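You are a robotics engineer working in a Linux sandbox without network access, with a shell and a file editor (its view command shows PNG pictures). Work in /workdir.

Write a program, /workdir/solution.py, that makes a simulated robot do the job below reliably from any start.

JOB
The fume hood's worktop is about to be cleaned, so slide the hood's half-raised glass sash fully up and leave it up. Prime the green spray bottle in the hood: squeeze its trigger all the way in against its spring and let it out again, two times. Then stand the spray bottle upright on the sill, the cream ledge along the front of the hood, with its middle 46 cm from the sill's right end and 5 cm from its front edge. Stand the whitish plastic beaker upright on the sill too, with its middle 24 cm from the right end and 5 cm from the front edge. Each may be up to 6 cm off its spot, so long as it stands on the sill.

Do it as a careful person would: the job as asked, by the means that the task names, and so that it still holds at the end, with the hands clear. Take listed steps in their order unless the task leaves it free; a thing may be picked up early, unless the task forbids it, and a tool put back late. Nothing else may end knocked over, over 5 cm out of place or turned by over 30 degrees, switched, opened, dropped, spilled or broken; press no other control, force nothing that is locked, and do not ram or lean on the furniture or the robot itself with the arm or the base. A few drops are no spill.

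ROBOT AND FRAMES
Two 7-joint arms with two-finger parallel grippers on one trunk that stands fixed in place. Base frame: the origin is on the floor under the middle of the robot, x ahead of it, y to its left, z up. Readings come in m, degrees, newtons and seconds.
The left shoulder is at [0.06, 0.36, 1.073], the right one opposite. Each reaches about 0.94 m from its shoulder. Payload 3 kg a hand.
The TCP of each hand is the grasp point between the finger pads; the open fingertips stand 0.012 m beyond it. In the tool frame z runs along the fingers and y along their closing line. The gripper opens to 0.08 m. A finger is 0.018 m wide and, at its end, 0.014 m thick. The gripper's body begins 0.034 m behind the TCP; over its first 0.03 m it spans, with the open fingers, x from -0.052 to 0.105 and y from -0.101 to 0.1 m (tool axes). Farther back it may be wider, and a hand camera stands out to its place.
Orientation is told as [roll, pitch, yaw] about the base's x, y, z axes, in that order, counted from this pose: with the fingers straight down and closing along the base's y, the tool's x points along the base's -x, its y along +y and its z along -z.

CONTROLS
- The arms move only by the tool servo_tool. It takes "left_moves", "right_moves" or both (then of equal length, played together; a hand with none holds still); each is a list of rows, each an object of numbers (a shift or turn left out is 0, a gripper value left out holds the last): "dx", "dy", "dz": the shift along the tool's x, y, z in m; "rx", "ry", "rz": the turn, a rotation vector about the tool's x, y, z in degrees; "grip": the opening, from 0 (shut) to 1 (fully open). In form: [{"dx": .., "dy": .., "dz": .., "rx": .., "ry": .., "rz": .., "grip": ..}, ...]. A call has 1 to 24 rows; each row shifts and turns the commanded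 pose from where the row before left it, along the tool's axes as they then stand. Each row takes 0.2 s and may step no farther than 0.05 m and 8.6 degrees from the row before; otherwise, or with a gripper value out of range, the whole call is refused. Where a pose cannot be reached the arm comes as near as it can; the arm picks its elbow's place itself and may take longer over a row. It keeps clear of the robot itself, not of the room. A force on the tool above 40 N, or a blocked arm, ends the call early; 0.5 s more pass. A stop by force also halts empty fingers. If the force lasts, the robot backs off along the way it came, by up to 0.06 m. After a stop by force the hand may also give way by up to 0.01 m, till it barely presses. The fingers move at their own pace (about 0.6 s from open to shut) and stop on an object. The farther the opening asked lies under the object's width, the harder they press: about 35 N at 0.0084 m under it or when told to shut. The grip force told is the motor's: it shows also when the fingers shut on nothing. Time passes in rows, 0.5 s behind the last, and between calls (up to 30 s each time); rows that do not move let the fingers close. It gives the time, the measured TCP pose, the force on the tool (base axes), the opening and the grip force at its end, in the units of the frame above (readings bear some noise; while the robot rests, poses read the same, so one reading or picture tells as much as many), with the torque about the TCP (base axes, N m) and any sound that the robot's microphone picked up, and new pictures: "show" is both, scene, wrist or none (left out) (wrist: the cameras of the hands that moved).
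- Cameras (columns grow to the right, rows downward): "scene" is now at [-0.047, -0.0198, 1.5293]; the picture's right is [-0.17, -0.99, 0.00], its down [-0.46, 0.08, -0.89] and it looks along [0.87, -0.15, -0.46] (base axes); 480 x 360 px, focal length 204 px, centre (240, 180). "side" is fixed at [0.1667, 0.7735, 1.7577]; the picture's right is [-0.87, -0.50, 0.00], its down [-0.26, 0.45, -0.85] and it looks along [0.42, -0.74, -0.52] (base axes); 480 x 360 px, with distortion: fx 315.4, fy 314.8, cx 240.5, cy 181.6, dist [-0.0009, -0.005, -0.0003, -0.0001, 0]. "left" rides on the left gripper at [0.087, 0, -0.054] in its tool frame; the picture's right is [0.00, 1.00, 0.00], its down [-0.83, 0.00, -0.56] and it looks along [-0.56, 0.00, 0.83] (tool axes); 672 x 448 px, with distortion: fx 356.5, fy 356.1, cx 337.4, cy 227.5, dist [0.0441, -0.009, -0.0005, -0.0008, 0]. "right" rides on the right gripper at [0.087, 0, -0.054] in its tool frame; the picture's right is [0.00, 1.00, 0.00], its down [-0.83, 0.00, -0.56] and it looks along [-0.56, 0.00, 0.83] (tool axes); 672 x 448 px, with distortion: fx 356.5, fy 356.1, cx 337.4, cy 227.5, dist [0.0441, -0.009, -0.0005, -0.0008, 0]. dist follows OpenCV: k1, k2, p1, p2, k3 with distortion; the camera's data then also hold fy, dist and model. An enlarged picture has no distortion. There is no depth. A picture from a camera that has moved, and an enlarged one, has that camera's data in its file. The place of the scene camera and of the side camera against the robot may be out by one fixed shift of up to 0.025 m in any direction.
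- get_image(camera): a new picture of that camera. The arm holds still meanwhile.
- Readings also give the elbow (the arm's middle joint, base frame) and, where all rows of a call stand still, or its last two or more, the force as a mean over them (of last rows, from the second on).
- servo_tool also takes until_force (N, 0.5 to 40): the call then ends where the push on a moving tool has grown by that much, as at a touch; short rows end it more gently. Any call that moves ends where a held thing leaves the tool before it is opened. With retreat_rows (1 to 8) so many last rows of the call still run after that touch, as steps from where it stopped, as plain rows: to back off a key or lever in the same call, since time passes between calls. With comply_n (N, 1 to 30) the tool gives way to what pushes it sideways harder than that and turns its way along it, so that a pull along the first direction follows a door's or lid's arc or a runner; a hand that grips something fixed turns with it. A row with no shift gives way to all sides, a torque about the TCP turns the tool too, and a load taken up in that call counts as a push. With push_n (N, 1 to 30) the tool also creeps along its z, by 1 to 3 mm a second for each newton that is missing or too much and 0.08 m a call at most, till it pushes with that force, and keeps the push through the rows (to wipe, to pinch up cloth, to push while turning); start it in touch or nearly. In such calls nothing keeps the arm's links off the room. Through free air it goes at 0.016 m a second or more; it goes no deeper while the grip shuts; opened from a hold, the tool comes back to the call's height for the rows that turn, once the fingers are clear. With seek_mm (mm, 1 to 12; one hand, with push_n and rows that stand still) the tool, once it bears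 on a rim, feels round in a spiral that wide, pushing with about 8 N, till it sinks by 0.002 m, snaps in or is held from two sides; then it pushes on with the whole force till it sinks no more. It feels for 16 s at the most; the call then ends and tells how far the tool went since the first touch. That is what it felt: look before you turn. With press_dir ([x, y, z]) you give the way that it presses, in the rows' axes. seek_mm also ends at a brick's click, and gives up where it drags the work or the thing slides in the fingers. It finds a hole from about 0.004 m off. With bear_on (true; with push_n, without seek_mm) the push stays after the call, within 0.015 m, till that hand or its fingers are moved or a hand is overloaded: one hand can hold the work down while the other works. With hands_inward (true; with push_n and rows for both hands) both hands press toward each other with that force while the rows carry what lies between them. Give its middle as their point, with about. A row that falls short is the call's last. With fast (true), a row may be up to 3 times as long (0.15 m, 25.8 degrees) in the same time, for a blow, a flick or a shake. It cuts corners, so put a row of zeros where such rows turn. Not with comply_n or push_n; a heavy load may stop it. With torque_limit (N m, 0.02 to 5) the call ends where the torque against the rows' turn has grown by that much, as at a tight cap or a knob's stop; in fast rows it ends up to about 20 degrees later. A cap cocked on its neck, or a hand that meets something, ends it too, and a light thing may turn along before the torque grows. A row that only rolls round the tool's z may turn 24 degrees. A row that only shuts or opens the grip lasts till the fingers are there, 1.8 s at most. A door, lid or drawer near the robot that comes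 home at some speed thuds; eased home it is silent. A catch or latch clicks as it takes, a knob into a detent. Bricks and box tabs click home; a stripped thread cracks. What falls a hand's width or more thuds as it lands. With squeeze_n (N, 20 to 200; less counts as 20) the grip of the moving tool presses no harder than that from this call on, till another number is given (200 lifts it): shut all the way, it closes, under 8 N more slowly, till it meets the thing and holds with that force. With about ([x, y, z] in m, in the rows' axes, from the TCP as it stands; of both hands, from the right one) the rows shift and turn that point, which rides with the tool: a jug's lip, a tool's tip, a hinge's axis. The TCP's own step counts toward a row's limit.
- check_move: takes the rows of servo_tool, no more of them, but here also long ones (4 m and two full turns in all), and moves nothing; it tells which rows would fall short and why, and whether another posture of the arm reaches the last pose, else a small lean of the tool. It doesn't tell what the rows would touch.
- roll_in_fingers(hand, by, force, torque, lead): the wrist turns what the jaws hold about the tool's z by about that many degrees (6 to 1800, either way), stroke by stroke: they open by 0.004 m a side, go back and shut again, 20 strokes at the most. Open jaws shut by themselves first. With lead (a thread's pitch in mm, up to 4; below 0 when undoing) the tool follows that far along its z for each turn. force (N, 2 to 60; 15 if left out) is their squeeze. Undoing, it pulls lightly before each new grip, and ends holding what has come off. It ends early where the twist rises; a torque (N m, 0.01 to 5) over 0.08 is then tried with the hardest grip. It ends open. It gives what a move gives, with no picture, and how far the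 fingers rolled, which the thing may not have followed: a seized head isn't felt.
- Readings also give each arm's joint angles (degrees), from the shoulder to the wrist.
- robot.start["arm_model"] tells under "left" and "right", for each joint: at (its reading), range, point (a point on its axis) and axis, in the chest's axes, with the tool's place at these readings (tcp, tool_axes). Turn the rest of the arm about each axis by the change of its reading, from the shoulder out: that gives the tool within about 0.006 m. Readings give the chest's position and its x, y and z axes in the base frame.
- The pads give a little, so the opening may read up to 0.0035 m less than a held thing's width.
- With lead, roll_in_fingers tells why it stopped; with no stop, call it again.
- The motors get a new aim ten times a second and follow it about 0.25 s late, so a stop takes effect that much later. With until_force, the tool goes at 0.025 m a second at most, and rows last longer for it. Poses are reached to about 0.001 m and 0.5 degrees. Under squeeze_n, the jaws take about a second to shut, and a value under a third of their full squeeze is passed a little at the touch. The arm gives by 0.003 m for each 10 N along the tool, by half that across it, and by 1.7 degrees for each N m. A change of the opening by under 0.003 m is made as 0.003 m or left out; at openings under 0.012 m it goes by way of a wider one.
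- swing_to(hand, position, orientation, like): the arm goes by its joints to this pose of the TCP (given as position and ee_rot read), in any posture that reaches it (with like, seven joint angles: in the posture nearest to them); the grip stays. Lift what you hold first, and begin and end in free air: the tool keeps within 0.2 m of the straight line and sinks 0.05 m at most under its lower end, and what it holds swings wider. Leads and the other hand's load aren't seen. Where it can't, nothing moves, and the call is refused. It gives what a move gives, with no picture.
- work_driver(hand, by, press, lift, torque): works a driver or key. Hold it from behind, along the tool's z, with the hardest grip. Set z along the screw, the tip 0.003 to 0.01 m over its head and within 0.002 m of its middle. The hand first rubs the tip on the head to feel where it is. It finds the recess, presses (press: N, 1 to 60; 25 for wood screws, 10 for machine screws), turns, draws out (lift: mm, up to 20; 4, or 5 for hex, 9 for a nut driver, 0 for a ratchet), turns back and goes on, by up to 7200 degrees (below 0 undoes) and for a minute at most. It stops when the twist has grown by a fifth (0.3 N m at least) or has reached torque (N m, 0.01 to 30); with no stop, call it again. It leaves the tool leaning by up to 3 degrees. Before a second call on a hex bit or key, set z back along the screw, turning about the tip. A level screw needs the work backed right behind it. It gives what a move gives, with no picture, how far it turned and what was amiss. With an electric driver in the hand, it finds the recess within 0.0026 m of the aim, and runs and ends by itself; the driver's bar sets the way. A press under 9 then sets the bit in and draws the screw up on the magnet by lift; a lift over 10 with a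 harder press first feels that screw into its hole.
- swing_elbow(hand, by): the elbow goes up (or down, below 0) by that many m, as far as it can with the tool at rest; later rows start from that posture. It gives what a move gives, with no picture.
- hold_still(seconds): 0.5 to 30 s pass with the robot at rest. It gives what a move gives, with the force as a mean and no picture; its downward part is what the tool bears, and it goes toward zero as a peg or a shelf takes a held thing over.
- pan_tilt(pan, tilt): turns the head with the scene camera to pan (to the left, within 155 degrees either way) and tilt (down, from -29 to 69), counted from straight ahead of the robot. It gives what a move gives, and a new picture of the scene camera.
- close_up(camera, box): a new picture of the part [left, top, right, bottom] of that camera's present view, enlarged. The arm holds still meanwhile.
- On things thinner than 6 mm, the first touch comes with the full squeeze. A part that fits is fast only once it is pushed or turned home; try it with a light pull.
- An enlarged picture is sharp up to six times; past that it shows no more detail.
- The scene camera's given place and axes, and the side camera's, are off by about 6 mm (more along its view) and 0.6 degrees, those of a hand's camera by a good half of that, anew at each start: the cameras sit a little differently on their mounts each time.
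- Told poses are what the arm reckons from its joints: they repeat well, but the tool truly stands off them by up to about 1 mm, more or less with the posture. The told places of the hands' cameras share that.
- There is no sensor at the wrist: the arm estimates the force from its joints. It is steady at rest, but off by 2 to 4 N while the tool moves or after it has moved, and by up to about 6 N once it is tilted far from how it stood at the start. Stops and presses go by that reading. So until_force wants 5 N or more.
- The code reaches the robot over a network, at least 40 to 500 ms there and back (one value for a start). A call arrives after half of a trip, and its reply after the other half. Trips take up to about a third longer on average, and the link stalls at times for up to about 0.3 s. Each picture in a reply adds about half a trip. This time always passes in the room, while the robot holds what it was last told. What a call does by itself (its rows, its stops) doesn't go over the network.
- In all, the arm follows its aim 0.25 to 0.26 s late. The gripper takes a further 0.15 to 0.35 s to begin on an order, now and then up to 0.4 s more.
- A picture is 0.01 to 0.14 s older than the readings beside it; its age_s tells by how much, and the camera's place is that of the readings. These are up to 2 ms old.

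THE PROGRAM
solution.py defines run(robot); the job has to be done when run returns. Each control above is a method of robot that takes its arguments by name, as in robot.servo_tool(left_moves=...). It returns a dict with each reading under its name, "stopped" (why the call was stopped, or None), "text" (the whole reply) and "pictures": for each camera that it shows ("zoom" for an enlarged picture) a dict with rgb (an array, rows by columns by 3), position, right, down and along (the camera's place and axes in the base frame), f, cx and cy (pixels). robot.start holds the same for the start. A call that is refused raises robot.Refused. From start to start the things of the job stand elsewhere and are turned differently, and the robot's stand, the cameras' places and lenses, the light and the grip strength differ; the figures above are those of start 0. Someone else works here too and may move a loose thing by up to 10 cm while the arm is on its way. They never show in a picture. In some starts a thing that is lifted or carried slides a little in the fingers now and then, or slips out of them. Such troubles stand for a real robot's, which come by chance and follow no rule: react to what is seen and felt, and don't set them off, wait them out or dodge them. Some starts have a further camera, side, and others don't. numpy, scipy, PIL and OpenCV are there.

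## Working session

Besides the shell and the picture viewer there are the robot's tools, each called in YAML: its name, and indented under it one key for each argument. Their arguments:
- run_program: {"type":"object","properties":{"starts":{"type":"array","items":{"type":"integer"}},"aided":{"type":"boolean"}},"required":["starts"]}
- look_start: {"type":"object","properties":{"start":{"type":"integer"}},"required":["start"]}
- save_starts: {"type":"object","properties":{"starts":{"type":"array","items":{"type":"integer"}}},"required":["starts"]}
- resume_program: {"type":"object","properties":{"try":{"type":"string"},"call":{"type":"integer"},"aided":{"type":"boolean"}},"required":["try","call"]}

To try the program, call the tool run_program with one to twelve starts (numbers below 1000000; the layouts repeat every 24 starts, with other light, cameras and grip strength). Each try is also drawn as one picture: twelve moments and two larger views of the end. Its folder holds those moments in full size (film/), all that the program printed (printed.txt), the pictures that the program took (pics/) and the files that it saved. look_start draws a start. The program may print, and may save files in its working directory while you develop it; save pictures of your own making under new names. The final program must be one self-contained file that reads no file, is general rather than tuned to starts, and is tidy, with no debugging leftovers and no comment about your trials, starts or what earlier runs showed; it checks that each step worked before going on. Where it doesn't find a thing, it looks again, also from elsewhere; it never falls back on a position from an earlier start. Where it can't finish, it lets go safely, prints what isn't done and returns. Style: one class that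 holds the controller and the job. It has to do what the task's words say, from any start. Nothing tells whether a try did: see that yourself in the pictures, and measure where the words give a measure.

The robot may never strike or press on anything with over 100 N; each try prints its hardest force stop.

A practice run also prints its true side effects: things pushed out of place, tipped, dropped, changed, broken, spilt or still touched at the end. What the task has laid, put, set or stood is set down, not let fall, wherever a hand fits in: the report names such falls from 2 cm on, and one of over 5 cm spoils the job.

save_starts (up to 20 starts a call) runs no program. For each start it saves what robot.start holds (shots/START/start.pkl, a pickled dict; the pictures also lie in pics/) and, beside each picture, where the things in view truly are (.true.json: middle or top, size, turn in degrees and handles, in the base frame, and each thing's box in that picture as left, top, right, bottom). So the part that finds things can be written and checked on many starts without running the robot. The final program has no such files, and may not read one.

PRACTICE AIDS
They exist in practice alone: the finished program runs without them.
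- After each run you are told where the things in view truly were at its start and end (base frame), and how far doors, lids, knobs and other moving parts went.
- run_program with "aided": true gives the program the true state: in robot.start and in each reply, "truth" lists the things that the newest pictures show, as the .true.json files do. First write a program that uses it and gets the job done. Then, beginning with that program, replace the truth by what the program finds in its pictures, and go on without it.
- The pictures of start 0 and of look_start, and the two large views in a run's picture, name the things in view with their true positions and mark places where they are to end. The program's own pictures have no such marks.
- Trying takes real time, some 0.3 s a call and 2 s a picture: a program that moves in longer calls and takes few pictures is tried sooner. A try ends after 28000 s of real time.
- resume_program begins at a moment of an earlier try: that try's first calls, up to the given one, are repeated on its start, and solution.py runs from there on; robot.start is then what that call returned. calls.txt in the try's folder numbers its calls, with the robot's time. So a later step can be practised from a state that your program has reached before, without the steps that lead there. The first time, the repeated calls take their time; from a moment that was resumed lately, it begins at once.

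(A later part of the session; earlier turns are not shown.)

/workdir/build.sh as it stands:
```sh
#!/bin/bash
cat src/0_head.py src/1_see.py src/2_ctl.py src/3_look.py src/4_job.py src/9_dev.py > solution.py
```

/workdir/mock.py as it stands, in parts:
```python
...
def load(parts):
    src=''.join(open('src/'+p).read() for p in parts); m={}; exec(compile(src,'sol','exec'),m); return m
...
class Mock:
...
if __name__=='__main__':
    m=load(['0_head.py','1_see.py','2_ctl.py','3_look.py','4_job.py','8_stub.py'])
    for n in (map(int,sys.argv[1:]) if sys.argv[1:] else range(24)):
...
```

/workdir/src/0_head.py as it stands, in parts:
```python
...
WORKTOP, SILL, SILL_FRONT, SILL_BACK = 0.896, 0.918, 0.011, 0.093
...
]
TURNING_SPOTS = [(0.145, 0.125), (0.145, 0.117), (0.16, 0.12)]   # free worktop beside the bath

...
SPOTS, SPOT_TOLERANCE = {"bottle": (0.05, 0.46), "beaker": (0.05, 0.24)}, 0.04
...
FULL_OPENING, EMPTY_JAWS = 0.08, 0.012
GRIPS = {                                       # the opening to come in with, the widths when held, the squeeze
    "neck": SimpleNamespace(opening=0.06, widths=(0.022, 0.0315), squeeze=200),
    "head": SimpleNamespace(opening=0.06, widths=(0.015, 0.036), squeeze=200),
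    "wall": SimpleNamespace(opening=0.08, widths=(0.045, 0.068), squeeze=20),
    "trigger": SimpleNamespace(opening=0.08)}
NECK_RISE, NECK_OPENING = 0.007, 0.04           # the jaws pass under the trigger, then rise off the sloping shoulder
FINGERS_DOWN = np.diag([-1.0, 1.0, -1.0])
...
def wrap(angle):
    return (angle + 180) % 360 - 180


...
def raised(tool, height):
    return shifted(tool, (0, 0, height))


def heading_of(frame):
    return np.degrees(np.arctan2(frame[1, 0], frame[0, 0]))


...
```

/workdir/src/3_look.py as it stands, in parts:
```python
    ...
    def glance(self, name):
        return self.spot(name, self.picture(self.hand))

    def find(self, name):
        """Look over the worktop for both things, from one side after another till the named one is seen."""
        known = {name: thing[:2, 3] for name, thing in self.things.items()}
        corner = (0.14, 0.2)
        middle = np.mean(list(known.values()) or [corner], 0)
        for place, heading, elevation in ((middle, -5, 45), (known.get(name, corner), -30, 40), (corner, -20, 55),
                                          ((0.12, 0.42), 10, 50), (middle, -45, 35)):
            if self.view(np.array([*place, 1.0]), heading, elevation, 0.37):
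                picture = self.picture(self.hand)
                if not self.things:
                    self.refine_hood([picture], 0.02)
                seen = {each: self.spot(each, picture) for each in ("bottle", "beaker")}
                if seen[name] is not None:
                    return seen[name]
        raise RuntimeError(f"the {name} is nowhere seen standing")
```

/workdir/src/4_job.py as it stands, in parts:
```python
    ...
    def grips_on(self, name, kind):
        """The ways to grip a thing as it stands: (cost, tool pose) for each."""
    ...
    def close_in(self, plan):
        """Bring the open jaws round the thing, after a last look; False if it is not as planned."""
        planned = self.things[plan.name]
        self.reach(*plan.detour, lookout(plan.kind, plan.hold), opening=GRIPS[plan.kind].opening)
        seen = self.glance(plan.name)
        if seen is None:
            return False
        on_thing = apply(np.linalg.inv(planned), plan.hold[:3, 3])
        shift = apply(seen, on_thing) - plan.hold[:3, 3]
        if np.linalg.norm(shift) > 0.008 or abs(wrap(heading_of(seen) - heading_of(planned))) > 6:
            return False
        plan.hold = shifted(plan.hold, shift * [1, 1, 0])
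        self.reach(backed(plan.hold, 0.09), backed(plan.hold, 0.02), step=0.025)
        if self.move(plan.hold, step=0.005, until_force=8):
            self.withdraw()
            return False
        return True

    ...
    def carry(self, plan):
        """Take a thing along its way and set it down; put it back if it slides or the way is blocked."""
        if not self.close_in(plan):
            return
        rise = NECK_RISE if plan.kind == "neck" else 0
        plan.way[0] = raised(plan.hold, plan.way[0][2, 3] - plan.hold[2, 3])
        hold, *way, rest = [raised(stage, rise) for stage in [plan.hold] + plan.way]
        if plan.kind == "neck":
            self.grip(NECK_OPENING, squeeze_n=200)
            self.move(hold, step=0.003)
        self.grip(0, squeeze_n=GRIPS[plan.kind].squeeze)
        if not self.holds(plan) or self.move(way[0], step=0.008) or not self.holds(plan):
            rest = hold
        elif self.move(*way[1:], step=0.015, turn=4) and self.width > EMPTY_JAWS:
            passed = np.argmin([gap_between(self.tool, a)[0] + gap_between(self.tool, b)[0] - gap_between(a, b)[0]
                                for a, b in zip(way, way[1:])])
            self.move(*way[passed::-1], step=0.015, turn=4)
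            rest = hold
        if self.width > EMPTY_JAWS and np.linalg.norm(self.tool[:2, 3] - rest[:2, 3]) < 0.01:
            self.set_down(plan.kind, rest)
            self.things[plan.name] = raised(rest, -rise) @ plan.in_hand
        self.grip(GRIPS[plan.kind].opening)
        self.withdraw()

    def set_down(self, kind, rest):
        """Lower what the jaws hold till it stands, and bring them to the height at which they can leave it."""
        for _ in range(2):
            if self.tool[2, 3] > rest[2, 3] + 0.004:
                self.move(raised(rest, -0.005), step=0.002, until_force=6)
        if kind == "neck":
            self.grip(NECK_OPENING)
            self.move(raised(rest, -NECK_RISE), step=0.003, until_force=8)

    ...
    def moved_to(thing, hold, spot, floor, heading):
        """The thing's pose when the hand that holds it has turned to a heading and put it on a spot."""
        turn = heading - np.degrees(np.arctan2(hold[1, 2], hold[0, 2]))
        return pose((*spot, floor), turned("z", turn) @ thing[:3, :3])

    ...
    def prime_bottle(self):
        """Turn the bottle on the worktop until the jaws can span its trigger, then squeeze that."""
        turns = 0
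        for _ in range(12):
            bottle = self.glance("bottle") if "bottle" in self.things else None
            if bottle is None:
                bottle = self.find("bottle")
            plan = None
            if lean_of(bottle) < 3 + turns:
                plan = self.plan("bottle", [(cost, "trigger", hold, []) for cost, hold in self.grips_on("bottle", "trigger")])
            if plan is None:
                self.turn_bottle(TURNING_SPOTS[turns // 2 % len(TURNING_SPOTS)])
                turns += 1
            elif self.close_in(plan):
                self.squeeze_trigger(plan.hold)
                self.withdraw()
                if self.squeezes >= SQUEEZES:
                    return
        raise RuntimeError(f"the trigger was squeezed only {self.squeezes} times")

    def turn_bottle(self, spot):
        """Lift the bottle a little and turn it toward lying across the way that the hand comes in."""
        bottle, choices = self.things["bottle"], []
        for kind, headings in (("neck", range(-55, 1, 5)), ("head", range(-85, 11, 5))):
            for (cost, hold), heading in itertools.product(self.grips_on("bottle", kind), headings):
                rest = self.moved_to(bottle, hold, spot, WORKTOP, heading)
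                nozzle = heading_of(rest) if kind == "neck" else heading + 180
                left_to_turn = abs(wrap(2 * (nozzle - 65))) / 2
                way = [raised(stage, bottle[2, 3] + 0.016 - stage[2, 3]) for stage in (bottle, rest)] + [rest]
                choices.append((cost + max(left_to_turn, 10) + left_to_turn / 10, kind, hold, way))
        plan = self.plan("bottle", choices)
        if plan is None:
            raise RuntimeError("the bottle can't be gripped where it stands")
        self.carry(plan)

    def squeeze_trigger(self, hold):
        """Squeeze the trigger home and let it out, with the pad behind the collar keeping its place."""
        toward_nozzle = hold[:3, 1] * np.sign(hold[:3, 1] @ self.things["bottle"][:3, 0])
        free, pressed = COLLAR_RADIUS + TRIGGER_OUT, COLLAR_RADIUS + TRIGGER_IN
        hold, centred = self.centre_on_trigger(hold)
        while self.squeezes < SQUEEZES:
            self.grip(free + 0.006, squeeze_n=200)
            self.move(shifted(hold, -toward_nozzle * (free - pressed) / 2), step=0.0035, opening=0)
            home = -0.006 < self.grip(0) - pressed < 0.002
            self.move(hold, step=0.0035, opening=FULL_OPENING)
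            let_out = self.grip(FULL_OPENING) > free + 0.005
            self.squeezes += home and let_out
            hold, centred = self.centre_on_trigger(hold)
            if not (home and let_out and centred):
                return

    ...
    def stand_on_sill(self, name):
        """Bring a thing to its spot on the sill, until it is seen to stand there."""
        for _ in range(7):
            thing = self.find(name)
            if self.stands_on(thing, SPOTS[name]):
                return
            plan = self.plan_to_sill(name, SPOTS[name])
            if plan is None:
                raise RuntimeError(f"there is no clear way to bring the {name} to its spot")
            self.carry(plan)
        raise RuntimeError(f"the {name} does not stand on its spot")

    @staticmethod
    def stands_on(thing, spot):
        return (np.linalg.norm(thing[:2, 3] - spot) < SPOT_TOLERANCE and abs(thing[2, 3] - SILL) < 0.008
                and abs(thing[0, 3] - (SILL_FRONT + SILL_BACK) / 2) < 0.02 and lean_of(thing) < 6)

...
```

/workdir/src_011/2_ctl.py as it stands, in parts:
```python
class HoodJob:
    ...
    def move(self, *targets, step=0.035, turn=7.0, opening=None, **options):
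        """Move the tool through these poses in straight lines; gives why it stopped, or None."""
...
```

```bash
cd /workdir && python3 - <<'E'
def sub(f,a,b):
    s=open(f).read(); assert s.count(a)==1,(f,a,s.count(a)); open(f,'w').write(s.replace(a,b))
f='src/4_job.py'
sub('src/0_head.py','TURNING_SPOTS = [(0.145, 0.125), (0.145, 0.117), (0.16, 0.12)]   # free worktop beside the bath',
 'TURNING_SPOTS = [(0.153, 0.114), (0.145, 0.123)]   # free worktop beside the bath, the flatter one first')
sub('src/0_head.py','NECK_RISE, NECK_OPENING = 0.007, 0.04  ','NECK_RISE, NECK_OPENING = 0.007, 0.043 ')
sub('src/0_head.py','''GRIPS = {                                       # the opening to come in with, the widths when held, the squeeze
    "neck": SimpleNamespace(opening=0.06, widths=(0.022, 0.0315), squeeze=200),
    "head": SimpleNamespace(opening=0.06, widths=(0.015, 0.036), squeeze=200),
    "wall": SimpleNamespace(opening=0.08, widths=(0.045, 0.068), squeeze=20),
    "trigger": SimpleNamespace(opening=0.08)}''','''GRIPS = {     # the opening to come in with, how far the thing may be turned from the plan, its widths, the squeeze
    "neck": SimpleNamespace(opening=0.06, askew=10, widths=(0.022, 0.0315), squeeze=200),
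    "head": SimpleNamespace(opening=0.06, askew=6, widths=(0.015, 0.036), squeeze=200),
    "wall": SimpleNamespace(opening=0.08, askew=180, widths=(0.045, 0.068), squeeze=20),
    "trigger": SimpleNamespace(opening=0.08, askew=6)}''')
sub(f,'heading_of(planned))) > 6:','heading_of(planned))) > GRIPS[plan.kind].askew:')
sub(f,'''        if not self.close_in(plan):
            return
        rise =''','''        rise =''')
sub(f,'self.move(raised(rest, -NECK_RISE), step=0.003, until_force=8)','self.move(raised(rest, 0.002 - NECK_RISE), step=0.003, until_force=12)')
sub(f,'''        turns = 0
        for _ in range(12):
            bottle = self.glance("bottle") if "bottle" in self.things else None
            if bottle is None:
                bottle = self.find("bottle")
            plan = None
''','''        turns = 0
        for _ in range(12):
            bottle, plan = self.look_again("bottle"), None
''')
sub(f,'''                self.turn_bottle(TURNING_SPOTS[turns // 2 % len(TURNING_SPOTS)])''','''                self.turn_bottle()''')
s=open(f).read()
a=s.index('    def turn_bottle'); b=s.index('    def squeeze_trigger')
s=s[:a]+'''    def turn_bottle(self):
        """Lift the bottle a little and turn it toward lying across the way that the hand comes in."""
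        bottle, choices = self.things["bottle"], []
        for kind, headings in (("neck", range(-55, 1, 5)), ("head", range(-85, 11, 5))):
            for (cost, hold), heading, (rank, spot) in itertools.product(self.grips_on("bottle", kind), headings,
                                                                         enumerate(TURNING_SPOTS)):
                rest = self.moved_to(bottle, hold, spot, WORKTOP, heading)
                nozzle = heading_of(rest) if kind == "neck" else heading + 180
                left_to_turn = abs(wrap(2 * (nozzle - 65))) / 2
                way = [raised(stage, bottle[2, 3] + 0.016 - stage[2, 3]) for stage in (bottle, rest)] + [rest]
                choices.append((cost + 12 * rank + max(left_to_turn, 10) + left_to_turn / 10, kind, hold, way))
        plan = self.plan("bottle", choices)
        if plan is None:
            raise RuntimeError("the bottle can't be gripped where it stands")
        if self.close_in(plan):
            self.carry(plan)

'''+s[b:]
open(f,'w').write(s)
sub(f,'''        for _ in range(7):
            thing = self.find(name)
            if self.stands_on(thing, SPOTS[name]):''','''        thing = self.find(name)
        for _ in range(8):
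            if self.stands_on(thing, SPOTS[name]):''')
sub(f,'''to its spot")
            self.carry(plan)
''','''to its spot")
            if self.close_in(plan):
                self.carry(plan)
                thing = self.find(name)
            else:
                thing = self.look_again(name)
''')
sub('src/3_look.py','''    def find(self, name):''','''    def look_again(self, name):
        """A thing's pose, seen from where the hand is or else from elsewhere."""
        seen = self.glance(name) if name in self.things else None
        return self.find(name) if seen is None else seen

    def find(self, name):''')
E
(OMP_NUM_THREADS=1 python3 mock.py $(seq 0 11) > tmp/m0.txt & OMP_NUM_THREADS=1 python3 mock.py $(seq 12 23) > tmp/m1.txt; wait); cat tmp/m0.txt tmp/m1.txt | paste - - | sed 's/The job is done.\s*//; s/swingr | //; s/| wall.*//; s/p-\?0//g'
```

```text
0 sim 124s cpu 10.9s neck h-40>h-5 n224 | trig h-46p3 | trig h-46p3 | neck h-25>h20 n269@0.050,0.460 
1 sim 143s cpu 14.2s head h-26p60>h-60p60 n120 | neck h-5>h-50 n75 | trig h-15p3 | trig h-15p3 | neck h-15>h-0 n90@0.050,0.460 
2 sim 125s cpu 12.6s neck h-50>h-5 n28 | trig h-62p3 | trig h-62p3 | neck h-40>h20 n88@0.050,0.460 
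3 sim 143s cpu 15.3s head h-18p60>h-60p60 n120 | neck h-5>h-50 n75 | trig h-15p3 | trig h-15p3 | neck h-15>h-0 n90@0.050,0.460 
4 sim 105s cpu 5.4s trig h-75p3 | trig h-75p3 | neck h-45>h20 n251@0.050,0.460 
5 sim 125s cpu 13.7s neck h-60>h-10 n46 | trig h-44p3 | trig h-44p3 | neck h-15>h30 n91@0.050,0.460 
6 sim 126s cpu 13.3s neck h-55>h-5 n32 | trig h-55p3 | trig h-55p3 | neck h-40>h20 n92@0.050,0.460 
7 sim 146s cpu 20.1s neck h-10>h-55 n281 | neck h-10>h-40 n251 | trig h-19p3 | trig h-19p3 | neck h-20>h-0 n271@0.050,0.460 
8 sim 143s cpu 15.4s head h-18p60>h-50p60 n130 | neck h0>h-55 n75 | trig h-15p3 | trig h-15p3 | neck h-15>h-0 n90@0.050,0.460 
9 sim 105s cpu 6.5s trig h-66p3 | trig h-66p3 | neck h-35>h20 n70@0.050,0.460 
10 sim 103s cpu 7.6s trig h-11p3 | trig h-11p3 | neck h-20>h-20 n88@0.050,0.460 
11 sim 102s cpu 7.6s trig h-5p3 | trig h-5p3 | neck h-15>h-20 n92@0.050,0.460 
12 sim 143s cpu 16.1s head h-37p60>h-65p60 n115 | neck h-5>h-45 n75 | trig h-15p3 | trig h-15p3 | neck h-15>h-0 n90@0.050,0.460 
13 sim 104s cpu 6.9s trig h-54p3 | trig h-54p3 | neck h-45>h20 n89@0.050,0.460 
14 sim 143s cpu 16.2s head h-24p60>h-60p60 n120 | neck h-5>h-50 n75 | trig h-15p3 | trig h-15p3 | neck h-15>h-0 n90@0.050,0.460 
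15 sim 125s cpu 13.3s neck h-5>h-55 n268 | trig h-14p3 | trig h-14p3 | neck h-20>h-20 n268@0.050,0.460 
16 sim 103s cpu 6.0s trig h-11p3 | trig h-11p3 | neck h-20>h-20 n91@0.050,0.460 
17 sim 124s cpu 10.8s neck h-40>h-5 n233 | trig h-37p3 | trig h-37p3 | neck h-15>h20 n268@0.050,0.460 
18 sim 124s cpu 11.2s neck h-45>h-5 n32 | trig h-58p3 | trig h-58p3 | neck h-40>h20 n92@0.050,0.460 
19 sim 143s cpu 16.6s head h-12p60>h-65p60 n115 | neck h-10>h-50 n75 | trig h-15p3 | trig h-15p3 | neck h-15>h-0 n90@0.050,0.460 
20 sim 104s cpu 8.3s trig h-47p3 | trig h-47p3 | neck h-25>h20 n88@0.050,0.460 
21 sim 125s cpu 10.8s neck h-60>h-5 n230 | trig h-40p3 | trig h-40p3 | neck h-20>h20 n270@0.050,0.460 
22 sim 124s cpu 10.8s neck h-50>h-15 n28 | trig h-62p3 | trig h-62p3 | neck h-40>h20 n88@0.050,0.460 
23 sim 125s cpu 13.5s neck h-50>h-5 n31 | trig h-59p3 | trig h-59p3 | neck h-30>h30 n91@0.050,0.460 
```

```bash
cd /workdir && cat > mock2.py <<'E'
from mock import *
import io,contextlib
m=load(['0_head.py','1_see.py','2_ctl.py','3_look.py','4_job.py','8_stub.py'])
rng=np.random.default_rng(int(sys.argv[1]))
for k in range(int(sys.argv[2])):
    n=int(rng.integers(24)); r=Mock(n); B=r.Hi@r.obj['bottle']; hd=np.degrees(np.arctan2(B[1,0],B[0,0]))
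    b=k2=None
    if k%3<2:
        while True:
            d=rng.uniform(.04,.1); a=rng.uniform(0,6.28); p=B[:2,3]+d*np.array([np.cos(a),np.sin(a)]); h=hd+rng.uniform(-20,20)
            ex=np.hypot(.04*np.cos(np.radians(h)),.023*np.sin(np.radians(h))); ey=np.hypot(.04*np.sin(np.radians(h)),.023*np.cos(np.radians(h)))
            if p[0]-ex>.1 and p[1]-ey>.02 and (p[1]+ey<.2 or p[0]+ex<.16): break
        b=(*p.round(3),round(h))
    else: k2=(round(rng.uniform(.125,.135),3),round(rng.choice([rng.uniform(.218,.28),rng.uniform(.35,.418)]),3))
    r=Mock(n,b,k2); o=io.StringIO()
    with contextlib.redirect_stdout(o): m['run'](r)
    res=o.getvalue().splitlines(); ok='done.' in res[-1]
    print(n,'OK ' if ok else 'FAIL',tuple(map(float,b or k2)),'' if ok else res[0],' | '.join(r.ev[1:]).replace('p-0','').replace('p0','') if not ok or len(r.ev)>7 else len(r.ev),flush=True)
E
(OMP_NUM_THREADS=1 timeout 560 python3 mock2.py 0 36 > tmp/m0.txt & OMP_NUM_THREADS=1 timeout 560 python3 mock2.py 1 36 > tmp/m1.txt; wait); cat tmp/m0.txt tmp/m1.txt | cut -c1-230 | sort -k2,2 -k3,3
```

```text
18 FAIL (0.127, 0.363) While standing the beaker on the sill: there is no clear way to bring the beaker to its spot. neck h-45>h-5 n32 | trig h-58p3 | trig h-58p3 | neck h-40>h20 n92@0.050,0.460
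23 FAIL (0.13, 0.405) While standing the beaker on the sill: there is no clear way to bring the beaker to its spot. neck h-50>h-5 n31 | trig h-59p3 | trig h-59p3 | neck h-30>h30 n91@0.050,0.460
3 FAIL (0.133, 0.412) While standing the beaker on the sill: there is no clear way to bring the beaker to its spot. head h-18p60>h-60p60 n120 | neck h-5>h-50 n75 | trig h-15p3 | trig h-15p3 | neck h-15>h-0 n90@0.050,0.460
5 FAIL (0.133, 0.375) While standing the beaker on the sill: there is no clear way to bring the beaker to its spot. neck h-60>h-10 n46 | trig h-44p3 | trig h-44p3 | neck h-15>h30 n91@0.050,0.460
3 FAIL (0.134, 0.351) While standing the beaker on the sill: there is no clear way to bring the beaker to its spot. head h-18p60>h-60p60 n120 | neck h-5>h-50 n75 | trig h-15p3 | trig h-15p3 | neck h-15>h-0 n90@0.050,0.460
16 FAIL (0.142, 0.074, 108.0) While priming the spray bottle: the bottle can't be gripped where it stands. 
12 FAIL (0.244, 0.15, 136.0) While priming the spray bottle: the bottle can't be gripped where it stands. 
14 FAIL (0.244, 0.066, 157.0) While priming the spray bottle: the bottle can't be gripped where it stands. 
0 FAIL (0.276, 0.118, -164.0) While priming the spray bottle: the bottle can't be gripped where it stands. 
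23 OK  (0.126, 0.254)  6
23 OK  (0.127, 0.258)  6
3 OK  (0.128, 0.261)  7
1 OK  (0.129, 0.22)  7
9 OK  (0.13, 0.273)  5
7 OK  (0.131, 0.266)  7
11 OK  (0.135, 0.178, 77.0)  5
9 OK  (0.135, 0.249)  5
9 OK  (0.144, 0.056, 13.0)  5
18 OK  (0.147, 0.091, 6.0)  5
1 OK  (0.158, 0.049, 167.0)  6
16 OK  (0.165, 0.06, 92.0)  6
21 OK  (0.189, 0.067, 170.0)  6
23 OK  (0.189, 0.069, -27.0)  6
22 OK  (0.191, 0.06, 0.0)  6
8 OK  (0.192, 0.137, 158.0)  7
13 OK  (0.194, 0.167, 19.0)  6
6 OK  (0.195, 0.165, -30.0)  7
12 OK  (0.207, 0.107, 144.0)  7
0 OK  (0.21, 0.092, -169.0)  6
11 OK  (0.214, 0.102, 115.0)  6
20 OK  (0.224, 0.129, 24.0)  6
20 OK  (0.23, 0.086, 25.0)  6
15 OK  (0.239, 0.077, -38.0)  7
23 OK  (0.239, 0.069, -1.0)  6
10 OK  (0.25, 0.098, 99.0)  6
2 OK  (0.254, 0.101, -31.0)  7
16 OK  (0.264, 0.127, 100.0)  6
22 OK  (0.265, 0.072, -9.0)  6
```

```bash
cd /workdir && ./build.sh && python3 -c "import ast;ast.parse(open('solution.py').read())"
```

```text
(no output)
```

run_program:
  starts: [96,97,100,103,108,110,111,113,114,116,117,119]

```text
start 96: the program ran to its end; ended at 162 s after 87 calls; force stops 0; side effects: none; picture: runs/014_start96/film.png
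truly, at the start (base frame, m): hood sash middle [0.759, 0.25, 1.601], slid to 0.24 (shut 0.0, open 0.4); bench cleaner bottle middle [0.874, -0.13, 1.009], turned 9.0 degrees; bench cleaner bottle trigger middle [0.843, -0.135, 1.077], turned to -0.0 degrees (shut 0.0, open 20.0); hood sill top [0.764, 0.15, 0.918], turned -90.0 degrees; plastic beaker middle [0.834, 0.058, 0.945], turned -90.0 degrees; hood light switch middle [0.691, -0.323, 1.403], turned to 8.0 degrees (shut -8.0, open 8.0); hood fan switch middle [0.691, -0.347, 1.403], turned to 8.0 degrees (shut -8.0, open 8.0)
truly, at the end (base frame, m): hood sash middle [0.759, 0.25, 1.801], slid to 0.44 (shut 0.0, open 0.4); bench cleaner bottle middle [0.752, 0.186, 1.03], turned 84.0 degrees; bench cleaner bottle trigger middle [0.748, 0.156, 1.098], turned to -0.0 degrees (shut 0.0, open 20.0); hood sill top [0.764, 0.15, 0.918], turned -90.0 degrees; plastic beaker middle [0.752, -0.021, 0.965], turned -86.0 degrees; water feed hose middle [0.885, 0.186, 0.997]; mantle cord middle [0.767, -0.018, 0.85]; pink sill note middle [0.748, 0.371, 0.917], turned -90.0 degrees; steel cannula middle [0.756, 0.425, 0.923], turned -83.0 degrees
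truly, parts that move: hood sash slides from 0 (shut) to 400 (open) mm: 240 at the start, 240 to 440 on the way, 440 at the end; bench cleaner bottle trigger turns from 0 (shut) to 20 (open) degrees: -0 at the start, -0 to 20 on the way, -0 at the end; hood light switch turns from -8 (shut) to 8 (open) degrees: 8 at the start, 8 to 8 on the way, 8 at the end; hood fan switch turns from -8 (shut) to 8 (open) degrees: 8 at the start, 8 to 8 on the way, 8 at the end; nitrogen knob turns from 0 (shut) to 180 (open) degrees: 0 at the start, 0 to 0 on the way, 0 at the end; mantle socket switch turns from -8 (shut) to 8 (open) degrees: 3.2 at the start, -13.6 to 9.1 on the way, -6.2 at the end; side clamp screw turns from 0 (shut) to 180 (open) degrees: 0 at the start, 0 to 0 on the way, 0 at the end; desiccator stopcock turns from 0 (shut) to 90 (open) degrees: 0 at the start, 0 to 0 on the way, 0 at the end
The job is done.
cpu 26 calls 87 t 161.4

start 97: the program ran to its end; ended at 193 s after 100 calls; force stops 0; side effects: none; picture: runs/014_start97/film.png
truly, at the start (base frame, m): hood sash middle [0.759, 0.15, 1.601], slid to 0.24 (shut 0.0, open 0.4); bench cleaner bottle middle [0.87, -0.23, 1.009], turned -26.0 degrees; bench cleaner bottle trigger middle [0.843, -0.217, 1.077], turned to -0.0 degrees (shut 0.0, open 20.0); hood sill top [0.764, 0.05, 0.918], turned -90.0 degrees; plastic beaker middle [0.834, -0.042, 0.945], turned -90.0 degrees
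truly, at the end (base frame, m): hood sash middle [0.759, 0.15, 1.801], slid to 0.44 (shut 0.0, open 0.4); bench cleaner bottle middle [0.759, 0.109, 1.03], turned -88.0 degrees; bench cleaner bottle trigger middle [0.758, 0.14, 1.098], turned to -0.0 degrees (shut 0.0, open 20.0); hood sill top [0.764, 0.05, 0.918], turned -90.0 degrees; plastic beaker middle [0.752, -0.121, 0.965], turned -99.0 degrees; water feed hose middle [0.885, 0.086, 0.997]; mantle cord middle [0.767, -0.118, 0.85]; pink sill note middle [0.748, 0.271, 0.917], turned -90.0 degrees; steel cannula middle [0.756, 0.325, 0.923], turned -83.0 degrees
truly, parts that move: hood sash slides from 0 (shut) to 400 (open) mm: 240 at the start, 240 to 440 on the way, 440 at the end; bench cleaner bottle trigger turns from 0 (shut) to 20 (open) degrees: -0 at the start, -0 to 20 on the way, -0 at the end; nitrogen knob turns from 0 (shut) to 180 (open) degrees: 0 at the start, 0 to 0 on the way, 0 at the end; hood light switch turns from -8 (shut) to 8 (open) degrees: 8 at the start, 8 to 8 on the way, 8 at the end; hood fan switch turns from -8 (shut) to 8 (open) degrees: 8 at the start, 8 to 8 on the way, 8 at the end; mantle socket switch turns from -8 (shut) to 8 (open) degrees: -1.5 at the start, -10.7 to 11.6 on the way, -7.1 at the end; side clamp screw turns from 0 (shut) to 180 (open) degrees: 0 at the start, 0 to 0 on the way, 0 at the end; desiccator stopcock turns from 0 (shut) to 90 (open) degrees: 0 at the start, 0 to 0 on the way, 0 at the end
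The job is done.
cpu 33 calls 100 t 192.8

start 100: the program ran to its end; ended at 140 s after 71 calls; force stops 0; side effects: none; picture: runs/014_start100/film.png
truly, at the start (base frame, m): hood sash middle [0.709, 0.15, 1.601], slid to 0.24 (shut 0.0, open 0.4); bench cleaner bottle middle [0.803, -0.23, 1.009], turned 6.0 degrees; bench cleaner bottle trigger middle [0.772, -0.233, 1.077], turned to -0.0 degrees (shut 0.0, open 20.0); hood sill top [0.714, 0.05, 0.918], turned -90.0 degrees; plastic beaker middle [0.784, -0.042, 0.945], turned -90.0 degrees; pink sash note middle [0.705, 0.178, 1.364], turned -90.0 degrees; hood light switch middle [0.641, -0.423, 1.403], turned to 8.0 degrees (shut -8.0, open 8.0)
truly, at the end (base frame, m): hood sash middle [0.709, 0.15, 1.801], slid to 0.44 (shut 0.0, open 0.4); bench cleaner bottle middle [0.703, 0.088, 1.03], turned 78.0 degrees; bench cleaner bottle trigger middle [0.697, 0.058, 1.098], turned to -0.0 degrees (shut 0.0, open 20.0); hood sill top [0.714, 0.05, 0.918], turned -90.0 degrees; plastic beaker middle [0.707, -0.126, 0.965], turned -101.0 degrees; water feed hose middle [0.835, 0.086, 0.997]; mantle cord middle [0.717, -0.118, 0.85]; pink sill note middle [0.698, 0.271, 0.917], turned -90.0 degrees; steel cannula middle [0.706, 0.325, 0.923], turned -83.0 degrees
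truly, parts that move: hood sash slides from 0 (shut) to 400 (open) mm: 240 at the start, 240 to 440 on the way, 440 at the end; bench cleaner bottle trigger turns from 0 (shut) to 20 (open) degrees: -0 at the start, -0 to 20 on the way, -0 at the end; hood light switch turns from -8 (shut) to 8 (open) degrees: 8 at the start, 8 to 8 on the way, 8 at the end; nitrogen knob turns from 0 (shut) to 180 (open) degrees: 0 at the start, 0 to 0 on the way, 0 at the end; hood fan switch turns from -8 (shut) to 8 (open) degrees: 8 at the start, 8 to 8 on the way, 8 at the end; mantle socket switch turns from -8 (shut) to 8 (open) degrees: 3.2 at the start, -12.8 to 10.5 on the way, 5.1 at the end; side clamp screw turns from 0 (shut) to 180 (open) degrees: 0 at the start, 0 to 0 on the way, 0 at the end; side clamp slides from -143 (shut) to 352 (open) mm: -0 at the start, -0 to -0 on the way, -0 at the end
The job is done.
cpu 22 calls 71 t 140.0

start 103: the program ran to its end; ended at 177 s after 103 calls; force stops 0; side effects: none; picture: runs/014_start103/film.png
truly, at the start (base frame, m): hood sash middle [0.759, 0.2, 1.601], slid to 0.24 (shut 0.0, open 0.4); bench cleaner bottle middle [0.888, -0.196, 1.009], turned 146.0 degrees; bench cleaner bottle trigger middle [0.913, -0.213, 1.077], turned to -0.0 degrees (shut 0.0, open 20.0); hood sill top [0.764, 0.1, 0.918], turned -90.0 degrees; plastic beaker middle [0.834, 0.008, 0.945], turned -90.0 degrees
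truly, at the end (base frame, m): hood sash middle [0.759, 0.2, 1.801], slid to 0.44 (shut 0.0, open 0.4); bench cleaner bottle middle [0.761, 0.139, 1.03], turned 84.0 degrees; bench cleaner bottle trigger middle [0.758, 0.109, 1.098], turned to -0.0 degrees (shut 0.0, open 20.0); hood sill top [0.764, 0.1, 0.918], turned -90.0 degrees; plastic beaker middle [0.755, -0.071, 0.965], turned -89.0 degrees; water feed hose middle [0.885, 0.136, 0.997]; mantle cord middle [0.767, -0.068, 0.85]; pink sill note middle [0.748, 0.321, 0.917], turned -90.0 degrees; steel cannula middle [0.756, 0.375, 0.923], turned -83.0 degrees
truly, parts that move: hood sash slides from 0 (shut) to 400 (open) mm: 240 at the start, 240 to 440 on the way, 440 at the end; bench cleaner bottle trigger turns from 0 (shut) to 20 (open) degrees: -0 at the start, -0 to 20 on the way, -0 at the end; nitrogen knob turns from 0 (shut) to 180 (open) degrees: 0 at the start, 0 to 0 on the way, 0 at the end; hood light switch turns from -8 (shut) to 8 (open) degrees: 8 at the start, 8 to 8 on the way, 8 at the end; hood fan switch turns from -8 (shut) to 8 (open) degrees: 8 at the start, 8 to 8 on the way, 8 at the end; mantle socket switch turns from -8 (shut) to 8 (open) degrees: -8.1 at the start, -10.2 to 7.5 on the way, -0 at the end; side clamp screw turns from 0 (shut) to 180 (open) degrees: 0 at the start, 0 to 0 on the way, 0 at the end; desiccator stopcock turns from 0 (shut) to 90 (open) degrees: 0 at the start, 0 to 0 on the way, 0 at the end
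The job is done.
cpu 34 calls 103 t 176.6

start 108: the program ran to its end; ended at 185 s after 101 calls; force stops 0; side effects: none; picture: runs/014_start108/film.png
truly, at the start (base frame, m): hood sash middle [0.709, 0.2, 1.601], slid to 0.24 (shut 0.0, open 0.4); bench cleaner bottle middle [0.806, -0.188, 1.009], turned -37.0 degrees; bench cleaner bottle trigger middle [0.782, -0.17, 1.077], turned to -0.0 degrees (shut 0.0, open 20.0); hood sill top [0.714, 0.1, 0.918], turned -90.0 degrees; plastic beaker middle [0.784, 0.008, 0.945], turned -90.0 degrees; hood light switch middle [0.641, -0.373, 1.403], turned to 8.0 degrees (shut -8.0, open 8.0); pink sash note middle [0.705, 0.228, 1.364], turned -90.0 degrees; hood fan switch middle [0.641, -0.397, 1.403], turned to 8.0 degrees (shut -8.0, open 8.0)
truly, at the end (base frame, m): hood sash middle [0.709, 0.2, 1.801], slid to 0.44 (shut 0.0, open 0.4); bench cleaner bottle middle [0.703, 0.159, 1.03], turned -85.0 degrees; bench cleaner bottle trigger middle [0.701, 0.189, 1.098], turned to -0.0 degrees (shut 0.0, open 20.0); hood sill top [0.714, 0.1, 0.918], turned -90.0 degrees; plastic beaker middle [0.707, -0.071, 0.965], turned -89.0 degrees; water feed hose middle [0.835, 0.136, 0.997]; mantle cord middle [0.717, -0.068, 0.85]; pink sill note middle [0.698, 0.321, 0.917], turned -90.0 degrees; steel cannula middle [0.706, 0.375, 0.923], turned -83.0 degrees
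truly, parts that move: hood sash slides from 0 (shut) to 400 (open) mm: 240 at the start, 240 to 440 on the way, 440 at the end; bench cleaner bottle trigger turns from 0 (shut) to 20 (open) degrees: -0 at the start, -0 to 20 on the way, -0 at the end; hood light switch turns from -8 (shut) to 8 (open) degrees: 8 at the start, 8 to 8 on the way, 8 at the end; hood fan switch turns from -8 (shut) to 8 (open) degrees: 8 at the start, 8 to 8 on the way, 8 at the end; nitrogen knob turns from 0 (shut) to 180 (open) degrees: 0 at the start, 0 to 0 on the way, 0 at the end; mantle socket switch turns from -8 (shut) to 8 (open) degrees: -4.1 at the start, -11.9 to 17.4 on the way, -2 at the end; side clamp screw turns from 0 (shut) to 180 (open) degrees: 0 at the start, 0 to 0 on the way, 0 at the end; desiccator stopcock turns from 0 (shut) to 90 (open) degrees: 0 at the start, 0 to 0 on the way, 0 at the end
The job is done.
cpu 33 calls 101 t 184.5

start 110: the program ran to its end; ended at 198 s after 98 calls; force stops 0; side effects: none; picture: runs/014_start110/film.png
truly, at the start (base frame, m): hood sash middle [0.709, 0.25, 1.601], slid to 0.24 (shut 0.0, open 0.4); bench cleaner bottle middle [0.815, -0.158, 1.009], turned -8.0 degrees; bench cleaner bottle trigger middle [0.784, -0.154, 1.077], turned to -0.0 degrees (shut 0.0, open 20.0); hood sill top [0.714, 0.15, 0.918], turned -90.0 degrees; plastic beaker middle [0.784, 0.058, 0.945], turned -90.0 degrees; hood light switch middle [0.641, -0.323, 1.403], turned to 8.0 degrees (shut -8.0, open 8.0); hood fan switch middle [0.641, -0.347, 1.403], turned to 8.0 degrees (shut -8.0, open 8.0); pink sash note middle [0.705, 0.278, 1.364], turned -90.0 degrees
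truly, at the end (base frame, m): hood sash middle [0.709, 0.25, 1.801], slid to 0.44 (shut 0.0, open 0.4); bench cleaner bottle middle [0.705, 0.207, 1.03], turned -84.0 degrees; bench cleaner bottle trigger middle [0.702, 0.238, 1.098], turned to -0.0 degrees (shut 0.0, open 20.0); hood sill top [0.714, 0.15, 0.918], turned -90.0 degrees; plastic beaker middle [0.706, -0.02, 0.965], turned -89.0 degrees; water feed hose middle [0.835, 0.186, 0.997]; mantle cord middle [0.717, -0.018, 0.85]; pink sill note middle [0.698, 0.371, 0.917], turned -90.0 degrees; steel cannula middle [0.706, 0.425, 0.923], turned -83.0 degrees
truly, parts that move: hood sash slides from 0 (shut) to 400 (open) mm: 240 at the start, 240 to 440 on the way, 440 at the end; bench cleaner bottle trigger turns from 0 (shut) to 20 (open) degrees: -0 at the start, -0 to 20 on the way, -0 at the end; hood light switch turns from -8 (shut) to 8 (open) degrees: 8 at the start, 8 to 8 on the way, 8 at the end; hood fan switch turns from -8 (shut) to 8 (open) degrees: 8 at the start, 8 to 8 on the way, 8 at the end; nitrogen knob turns from 0 (shut) to 180 (open) degrees: 0 at the start, 0 to 0 on the way, 0 at the end; mantle socket switch turns from -8 (shut) to 8 (open) degrees: 3.8 at the start, -8.5 to 9.8 on the way, 5 at the end; side clamp screw turns from 0 (shut) to 180 (open) degrees: 0 at the start, 0 to 0 on the way, 0 at the end; desiccator stopcock turns from 0 (shut) to 90 (open) degrees: 0 at the start, 0 to 0 on the way, 0 at the end
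The job is done.
cpu 33 calls 98 t 197.2

start 111: the program ran to its end; ended at 182 s after 103 calls; force stops 0; side effects: none; picture: runs/014_start111/film.png
truly, at the start (base frame, m): hood sash middle [0.659, 0.2, 1.601], slid to 0.24 (shut 0.0, open 0.4); bench cleaner bottle middle [0.775, -0.192, 1.009], turned 138.0 degrees; bench cleaner bottle trigger middle [0.798, -0.212, 1.077], turned to -0.0 degrees (shut 0.0, open 20.0); hood sill top [0.664, 0.1, 0.918], turned -90.0 degrees; plastic beaker middle [0.734, 0.008, 0.945], turned -90.0 degrees; hood light switch middle [0.591, -0.373, 1.403], turned to 8.0 degrees (shut -8.0, open 8.0); pink sash note middle [0.655, 0.228, 1.364], turned -90.0 degrees; hood fan switch middle [0.591, -0.397, 1.403], turned to 8.0 degrees (shut -8.0, open 8.0)
truly, at the end (base frame, m): hood sash middle [0.659, 0.2, 1.801], slid to 0.44 (shut 0.0, open 0.4); bench cleaner bottle middle [0.658, 0.14, 1.03], turned 86.0 degrees; bench cleaner bottle trigger middle [0.656, 0.109, 1.098], turned to -0.0 degrees (shut 0.0, open 20.0); hood sill top [0.664, 0.1, 0.918], turned -90.0 degrees; plastic beaker middle [0.654, -0.072, 0.965], turned -88.0 degrees; water feed hose middle [0.785, 0.136, 0.997]; mantle cord middle [0.667, -0.068, 0.85]; pink sill note middle [0.648, 0.321, 0.917], turned -90.0 degrees; pink sash note middle [0.655, 0.228, 1.564], turned -90.0 degrees; steel cannula middle [0.656, 0.375, 0.923], turned -83.0 degrees
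truly, parts that move: hood sash slides from 0 (shut) to 400 (open) mm: 240 at the start, 240 to 440 on the way, 440 at the end; bench cleaner bottle trigger turns from 0 (shut) to 20 (open) degrees: -0 at the start, -0 to 20 on the way, -0 at the end; hood light switch turns from -8 (shut) to 8 (open) degrees: 8 at the start, 8 to 8 on the way, 8 at the end; hood fan switch turns from -8 (shut) to 8 (open) degrees: 8 at the start, 8 to 8 on the way, 8 at the end; nitrogen knob turns from 0 (shut) to 180 (open) degrees: 0 at the start, 0 to 0 on the way, 0 at the end; mantle socket switch turns from -8 (shut) to 8 (open) degrees: 8.7 at the start, -13.6 to 8.7 on the way, 1.2 at the end; side clamp screw turns from 0 (shut) to 180 (open) degrees: 0 at the start, 0 to 0 on the way, 0 at the end; desiccator stopcock turns from 0 (shut) to 90 (open) degrees: 0 at the start, 0 to 0 on the way, 0 at the end
The job is done.
cpu 36 calls 103 t 181.3

start 113: the program ran to its end; ended at 164 s after 87 calls; force stops 0; side effects: none; picture: runs/014_start113/film.png
truly, at the start (base frame, m): hood sash middle [0.81, 0.25, 1.601], slid to 0.24 (shut 0.0, open 0.4); bench cleaner bottle middle [0.921, -0.145, 1.009], turned 17.0 degrees; bench cleaner bottle trigger middle [0.892, -0.154, 1.077], turned to -0.0 degrees (shut 0.0, open 20.0); hood sill top [0.814, 0.15, 0.918], turned -90.0 degrees; plastic beaker middle [0.884, 0.058, 0.945], turned -90.0 degrees
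truly, at the end (base frame, m): hood sash middle [0.81, 0.25, 1.801], slid to 0.44 (shut 0.0, open 0.4); bench cleaner bottle middle [0.802, 0.192, 1.03], turned 88.0 degrees; bench cleaner bottle trigger middle [0.801, 0.162, 1.098], turned to -0.0 degrees (shut 0.0, open 20.0); hood sill top [0.814, 0.15, 0.918], turned -90.0 degrees; plastic beaker middle [0.804, -0.018, 0.965], turned -87.0 degrees; water feed hose middle [0.935, 0.186, 0.997]; mantle cord middle [0.817, -0.018, 0.85]; pink sill note middle [0.798, 0.371, 0.917], turned -90.0 degrees; steel cannula middle [0.806, 0.425, 0.923], turned -84.0 degrees
truly, parts that move: hood sash slides from 0 (shut) to 400 (open) mm: 240 at the start, 240 to 440 on the way, 440 at the end; bench cleaner bottle trigger turns from 0 (shut) to 20 (open) degrees: -0 at the start, -0 to 20 on the way, -0 at the end; nitrogen knob turns from 0 (shut) to 180 (open) degrees: 0 at the start, 0 to 0 on the way, 0 at the end; hood light switch turns from -8 (shut) to 8 (open) degrees: 8 at the start, 8 to 8 on the way, 8 at the end; hood fan switch turns from -8 (shut) to 8 (open) degrees: 8 at the start, 8 to 8 on the way, 8 at the end; mantle socket switch turns from -8 (shut) to 8 (open) degrees: -2.4 at the start, -11.2 to 9.1 on the way, -5.1 at the end; side clamp screw turns from 0 (shut) to 180 (open) degrees: 0 at the start, 0 to 0 on the way, 0 at the end; desiccator stopcock turns from 0 (shut) to 90 (open) degrees: 0 at the start, 0 to 0 on the way, 0 at the end
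The job is done.
cpu 29 calls 87 t 163.9

start 114: the program ran to its end; ended at 161 s after 86 calls; force stops 0; side effects: none; picture: runs/014_start114/film.png
truly, at the start (base frame, m): hood sash middle [0.659, 0.2, 1.601], slid to 0.24 (shut 0.0, open 0.4); bench cleaner bottle middle [0.788, -0.186, 1.009], turned 172.0 degrees; bench cleaner bottle trigger middle [0.819, -0.19, 1.077], turned to -0.0 degrees (shut 0.0, open 20.0); hood sill top [0.664, 0.1, 0.918], turned -90.0 degrees; plastic beaker middle [0.734, 0.008, 0.945], turned -90.0 degrees; hood light switch middle [0.591, -0.373, 1.403], turned to 8.0 degrees (shut -8.0, open 8.0); pink sash note middle [0.655, 0.228, 1.364], turned -90.0 degrees; hood fan switch middle [0.591, -0.397, 1.403], turned to 8.0 degrees (shut -8.0, open 8.0)
truly, at the end (base frame, m): hood sash middle [0.659, 0.2, 1.801], slid to 0.44 (shut 0.0, open 0.4); bench cleaner bottle middle [0.652, 0.16, 1.03], turned -88.0 degrees; bench cleaner bottle trigger middle [0.651, 0.191, 1.098], turned to -0.0 degrees (shut 0.0, open 20.0); hood sill top [0.664, 0.1, 0.918], turned -90.0 degrees; plastic beaker middle [0.656, -0.066, 0.965], turned -89.0 degrees; water feed hose middle [0.785, 0.136, 0.997]; mantle cord middle [0.667, -0.068, 0.85]; pink sill note middle [0.648, 0.321, 0.917], turned -90.0 degrees; steel cannula middle [0.656, 0.375, 0.923], turned -83.0 degrees; pink sash note middle [0.655, 0.228, 1.564], turned -90.0 degrees
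truly, parts that move: hood sash slides from 0 (shut) to 400 (open) mm: 240 at the start, 240 to 440 on the way, 440 at the end; bench cleaner bottle trigger turns from 0 (shut) to 20 (open) degrees: -0 at the start, -0 to 20 on the way, -0 at the end; hood light switch turns from -8 (shut) to 8 (open) degrees: 8 at the start, 8 to 8 on the way, 8 at the end; hood fan switch turns from -8 (shut) to 8 (open) degrees: 8 at the start, 8 to 8 on the way, 8 at the end; nitrogen knob turns from 0 (shut) to 180 (open) degrees: 0 at the start, 0 to 0 on the way, 0 at the end; mantle socket switch turns from -8 (shut) to 8 (open) degrees: 1.9 at the start, -8.8 to 8.9 on the way, -0.8 at the end; side clamp screw turns from 0 (shut) to 180 (open) degrees: 0 at the start, 0 to 0 on the way, 0 at the end; desiccator stopcock turns from 0 (shut) to 90 (open) degrees: 0 at the start, 0 to 0 on the way, 0 at the end
The job is done.
cpu 30 calls 86 t 160.7

start 116: the program ran to its end; ended at 122 s after 72 calls; force stops 0; side effects: none; picture: runs/014_start116/film.png
truly, at the start (base frame, m): hood sash middle [0.76, 0.15, 1.601], slid to 0.24 (shut 0.0, open 0.4); bench cleaner bottle middle [0.881, -0.24, 1.009], turned -137.0 degrees; bench cleaner bottle trigger middle [0.904, -0.219, 1.077], turned to -0.0 degrees (shut 0.0, open 20.0); hood sill top [0.764, 0.05, 0.918], turned -90.0 degrees; plastic beaker middle [0.834, -0.042, 0.945], turned -90.0 degrees
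truly, at the end (base frame, m): hood sash middle [0.76, 0.15, 1.801], slid to 0.44 (shut 0.0, open 0.4); bench cleaner bottle middle [0.757, 0.108, 1.03], turned -90.0 degrees; bench cleaner bottle trigger middle [0.757, 0.138, 1.098], turned to -0.0 degrees (shut 0.0, open 20.0); hood sill top [0.764, 0.05, 0.918], turned -90.0 degrees; plastic beaker middle [0.756, -0.121, 0.965], turned -98.0 degrees; water feed hose middle [0.885, 0.086, 0.997]; mantle cord middle [0.767, -0.118, 0.85]; pink sill note middle [0.748, 0.271, 0.917], turned -90.0 degrees; steel cannula middle [0.756, 0.325, 0.923], turned -84.0 degrees
truly, parts that move: hood sash slides from 0 (shut) to 400 (open) mm: 240 at the start, 240 to 440 on the way, 440 at the end; bench cleaner bottle trigger turns from 0 (shut) to 20 (open) degrees: -0 at the start, -0 to 20 on the way, -0 at the end; nitrogen knob turns from 0 (shut) to 180 (open) degrees: 0 at the start, 0 to 0 on the way, 0 at the end; hood light switch turns from -8 (shut) to 8 (open) degrees: 8 at the start, 8 to 8 on the way, 8 at the end; hood fan switch turns from -8 (shut) to 8 (open) degrees: 8 at the start, 8 to 8 on the way, 8 at the end; mantle socket switch turns from -8 (shut) to 8 (open) degrees: 4.7 at the start, -12.9 to 9.8 on the way, 5.6 at the end; side clamp screw turns from 0 (shut) to 180 (open) degrees: 0 at the start, 0 to 0 on the way, 0 at the end; desiccator stopcock turns from 0 (shut) to 90 (open) degrees: 0 at the start, 0 to 0 on the way, 0 at the end
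The job is done.
cpu 22 calls 72 t 121.4

start 117: the program ran to its end; ended at 170 s after 86 calls; force stops 0; side effects: none; picture: runs/014_start117/film.png
truly, at the start (base frame, m): hood sash middle [0.659, 0.3, 1.601], slid to 0.24 (shut 0.0, open 0.4); bench cleaner bottle middle [0.737, -0.124, 1.009], turned -5.0 degrees; bench cleaner bottle trigger middle [0.707, -0.126, 1.076], turned to -0.0 degrees (shut 0.0, open 20.0); hood sill top [0.664, 0.2, 0.918], turned -90.0 degrees; plastic beaker middle [0.734, 0.108, 0.945], turned -90.0 degrees; hood light switch middle [0.591, -0.273, 1.403], turned to 8.0 degrees (shut -8.0, open 8.0); hood fan switch middle [0.591, -0.297, 1.403], turned to 8.0 degrees (shut -8.0, open 8.0); pink sash note middle [0.655, 0.328, 1.364], turned -90.0 degrees; nitrogen knob middle [0.565, -0.278, 1.177], turned to 0.0 degrees (shut 0.0, open 180.0)
truly, at the end (base frame, m): hood sash middle [0.659, 0.3, 1.801], slid to 0.44 (shut 0.0, open 0.4); bench cleaner bottle middle [0.657, 0.237, 1.03], turned 93.0 degrees; bench cleaner bottle trigger middle [0.659, 0.206, 1.098], turned to -0.0 degrees (shut 0.0, open 20.0); hood sill top [0.664, 0.2, 0.918], turned -90.0 degrees; plastic beaker middle [0.655, 0.029, 0.965], turned -88.0 degrees; pink sash note middle [0.655, 0.328, 1.564], turned -90.0 degrees; water feed hose middle [0.785, 0.236, 0.997]; mantle cord middle [0.667, 0.032, 0.85]; pink sill note middle [0.648, 0.421, 0.917], turned -90.0 degrees; steel cannula middle [0.656, 0.475, 0.923], turned -83.0 degrees
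truly, parts that move: hood sash slides from 0 (shut) to 400 (open) mm: 240 at the start, 240 to 440 on the way, 440 at the end; bench cleaner bottle trigger turns from 0 (shut) to 20 (open) degrees: -0 at the start, -0 to 20 on the way, -0 at the end; hood light switch turns from -8 (shut) to 8 (open) degrees: 8 at the start, 8 to 8 on the way, 8 at the end; hood fan switch turns from -8 (shut) to 8 (open) degrees: 8 at the start, 8 to 8 on the way, 8 at the end; nitrogen knob turns from 0 (shut) to 180 (open) degrees: 0 at the start, 0 to 0 on the way, 0 at the end; mantle socket switch turns from -8 (shut) to 8 (open) degrees: 3.3 at the start, -12.1 to 12 on the way, -0.3 at the end; side clamp screw turns from 0 (shut) to 180 (open) degrees: 0 at the start, 0 to 0 on the way, 0 at the end; desiccator stopcock turns from 0 (shut) to 90 (open) degrees: 0 at the start, 0 to 0 on the way, 0 at the end
The job is done.
cpu 28 calls 86 t 169.3

start 119: the program ran to its end; ended at 157 s after 85 calls; force stops 0; side effects: none; picture: runs/014_start119/film.png
truly, at the start (base frame, m): hood sash middle [0.709, 0.25, 1.601], slid to 0.24 (shut 0.0, open 0.4); bench cleaner bottle middle [0.832, -0.154, 1.009], turned 166.0 degrees; hood sill top [0.714, 0.15, 0.918], turned -90.0 degrees; plastic beaker middle [0.784, 0.058, 0.945], turned -90.0 degrees; hood light switch middle [0.641, -0.323, 1.403], turned to 8.0 degrees (shut -8.0, open 8.0); hood fan switch middle [0.641, -0.347, 1.403], turned to 8.0 degrees (shut -8.0, open 8.0); pink sash note middle [0.705, 0.278, 1.364], turned -90.0 degrees
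truly, at the end (base frame, m): hood sash middle [0.709, 0.25, 1.801], slid to 0.44 (shut 0.0, open 0.4); bench cleaner bottle middle [0.704, 0.209, 1.03], turned -90.0 degrees; bench cleaner bottle trigger middle [0.704, 0.24, 1.098], turned to -0.0 degrees (shut 0.0, open 20.0); hood sill top [0.714, 0.15, 0.918], turned -90.0 degrees; plastic beaker middle [0.707, -0.026, 0.965], turned -90.0 degrees; water feed hose middle [0.835, 0.186, 0.997]; mantle cord middle [0.717, -0.018, 0.85]; pink sill note middle [0.698, 0.371, 0.917], turned -90.0 degrees; steel cannula middle [0.706, 0.425, 0.923], turned -83.0 degrees
truly, parts that move: hood sash slides from 0 (shut) to 400 (open) mm: 240 at the start, 239.9 to 440 on the way, 440 at the end; hood light switch turns from -8 (shut) to 8 (open) degrees: 8 at the start, 8 to 8 on the way, 8 at the end; hood fan switch turns from -8 (shut) to 8 (open) degrees: 8 at the start, 8 to 8 on the way, 8 at the end; nitrogen knob turns from 0 (shut) to 180 (open) degrees: 0 at the start, 0 to 0 on the way, 0 at the end; mantle socket switch turns from -8 (shut) to 8 (open) degrees: 1 at the start, -11.1 to 11.2 on the way, 11.2 at the end; side clamp screw turns from 0 (shut) to 180 (open) degrees: 0 at the start, 0 to 0 on the way, 0 at the end; desiccator stopcock turns from 0 (shut) to 90 (open) degrees: 0 at the start, 0 to 0 on the way, 0 at the end; bench cleaner bottle trigger turns from 0 (shut) to 20 (open) degrees: -0 at the start, -0 to 20 on the way, -0 at the end
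The job is done.
cpu 28 calls 85 t 157.2
```

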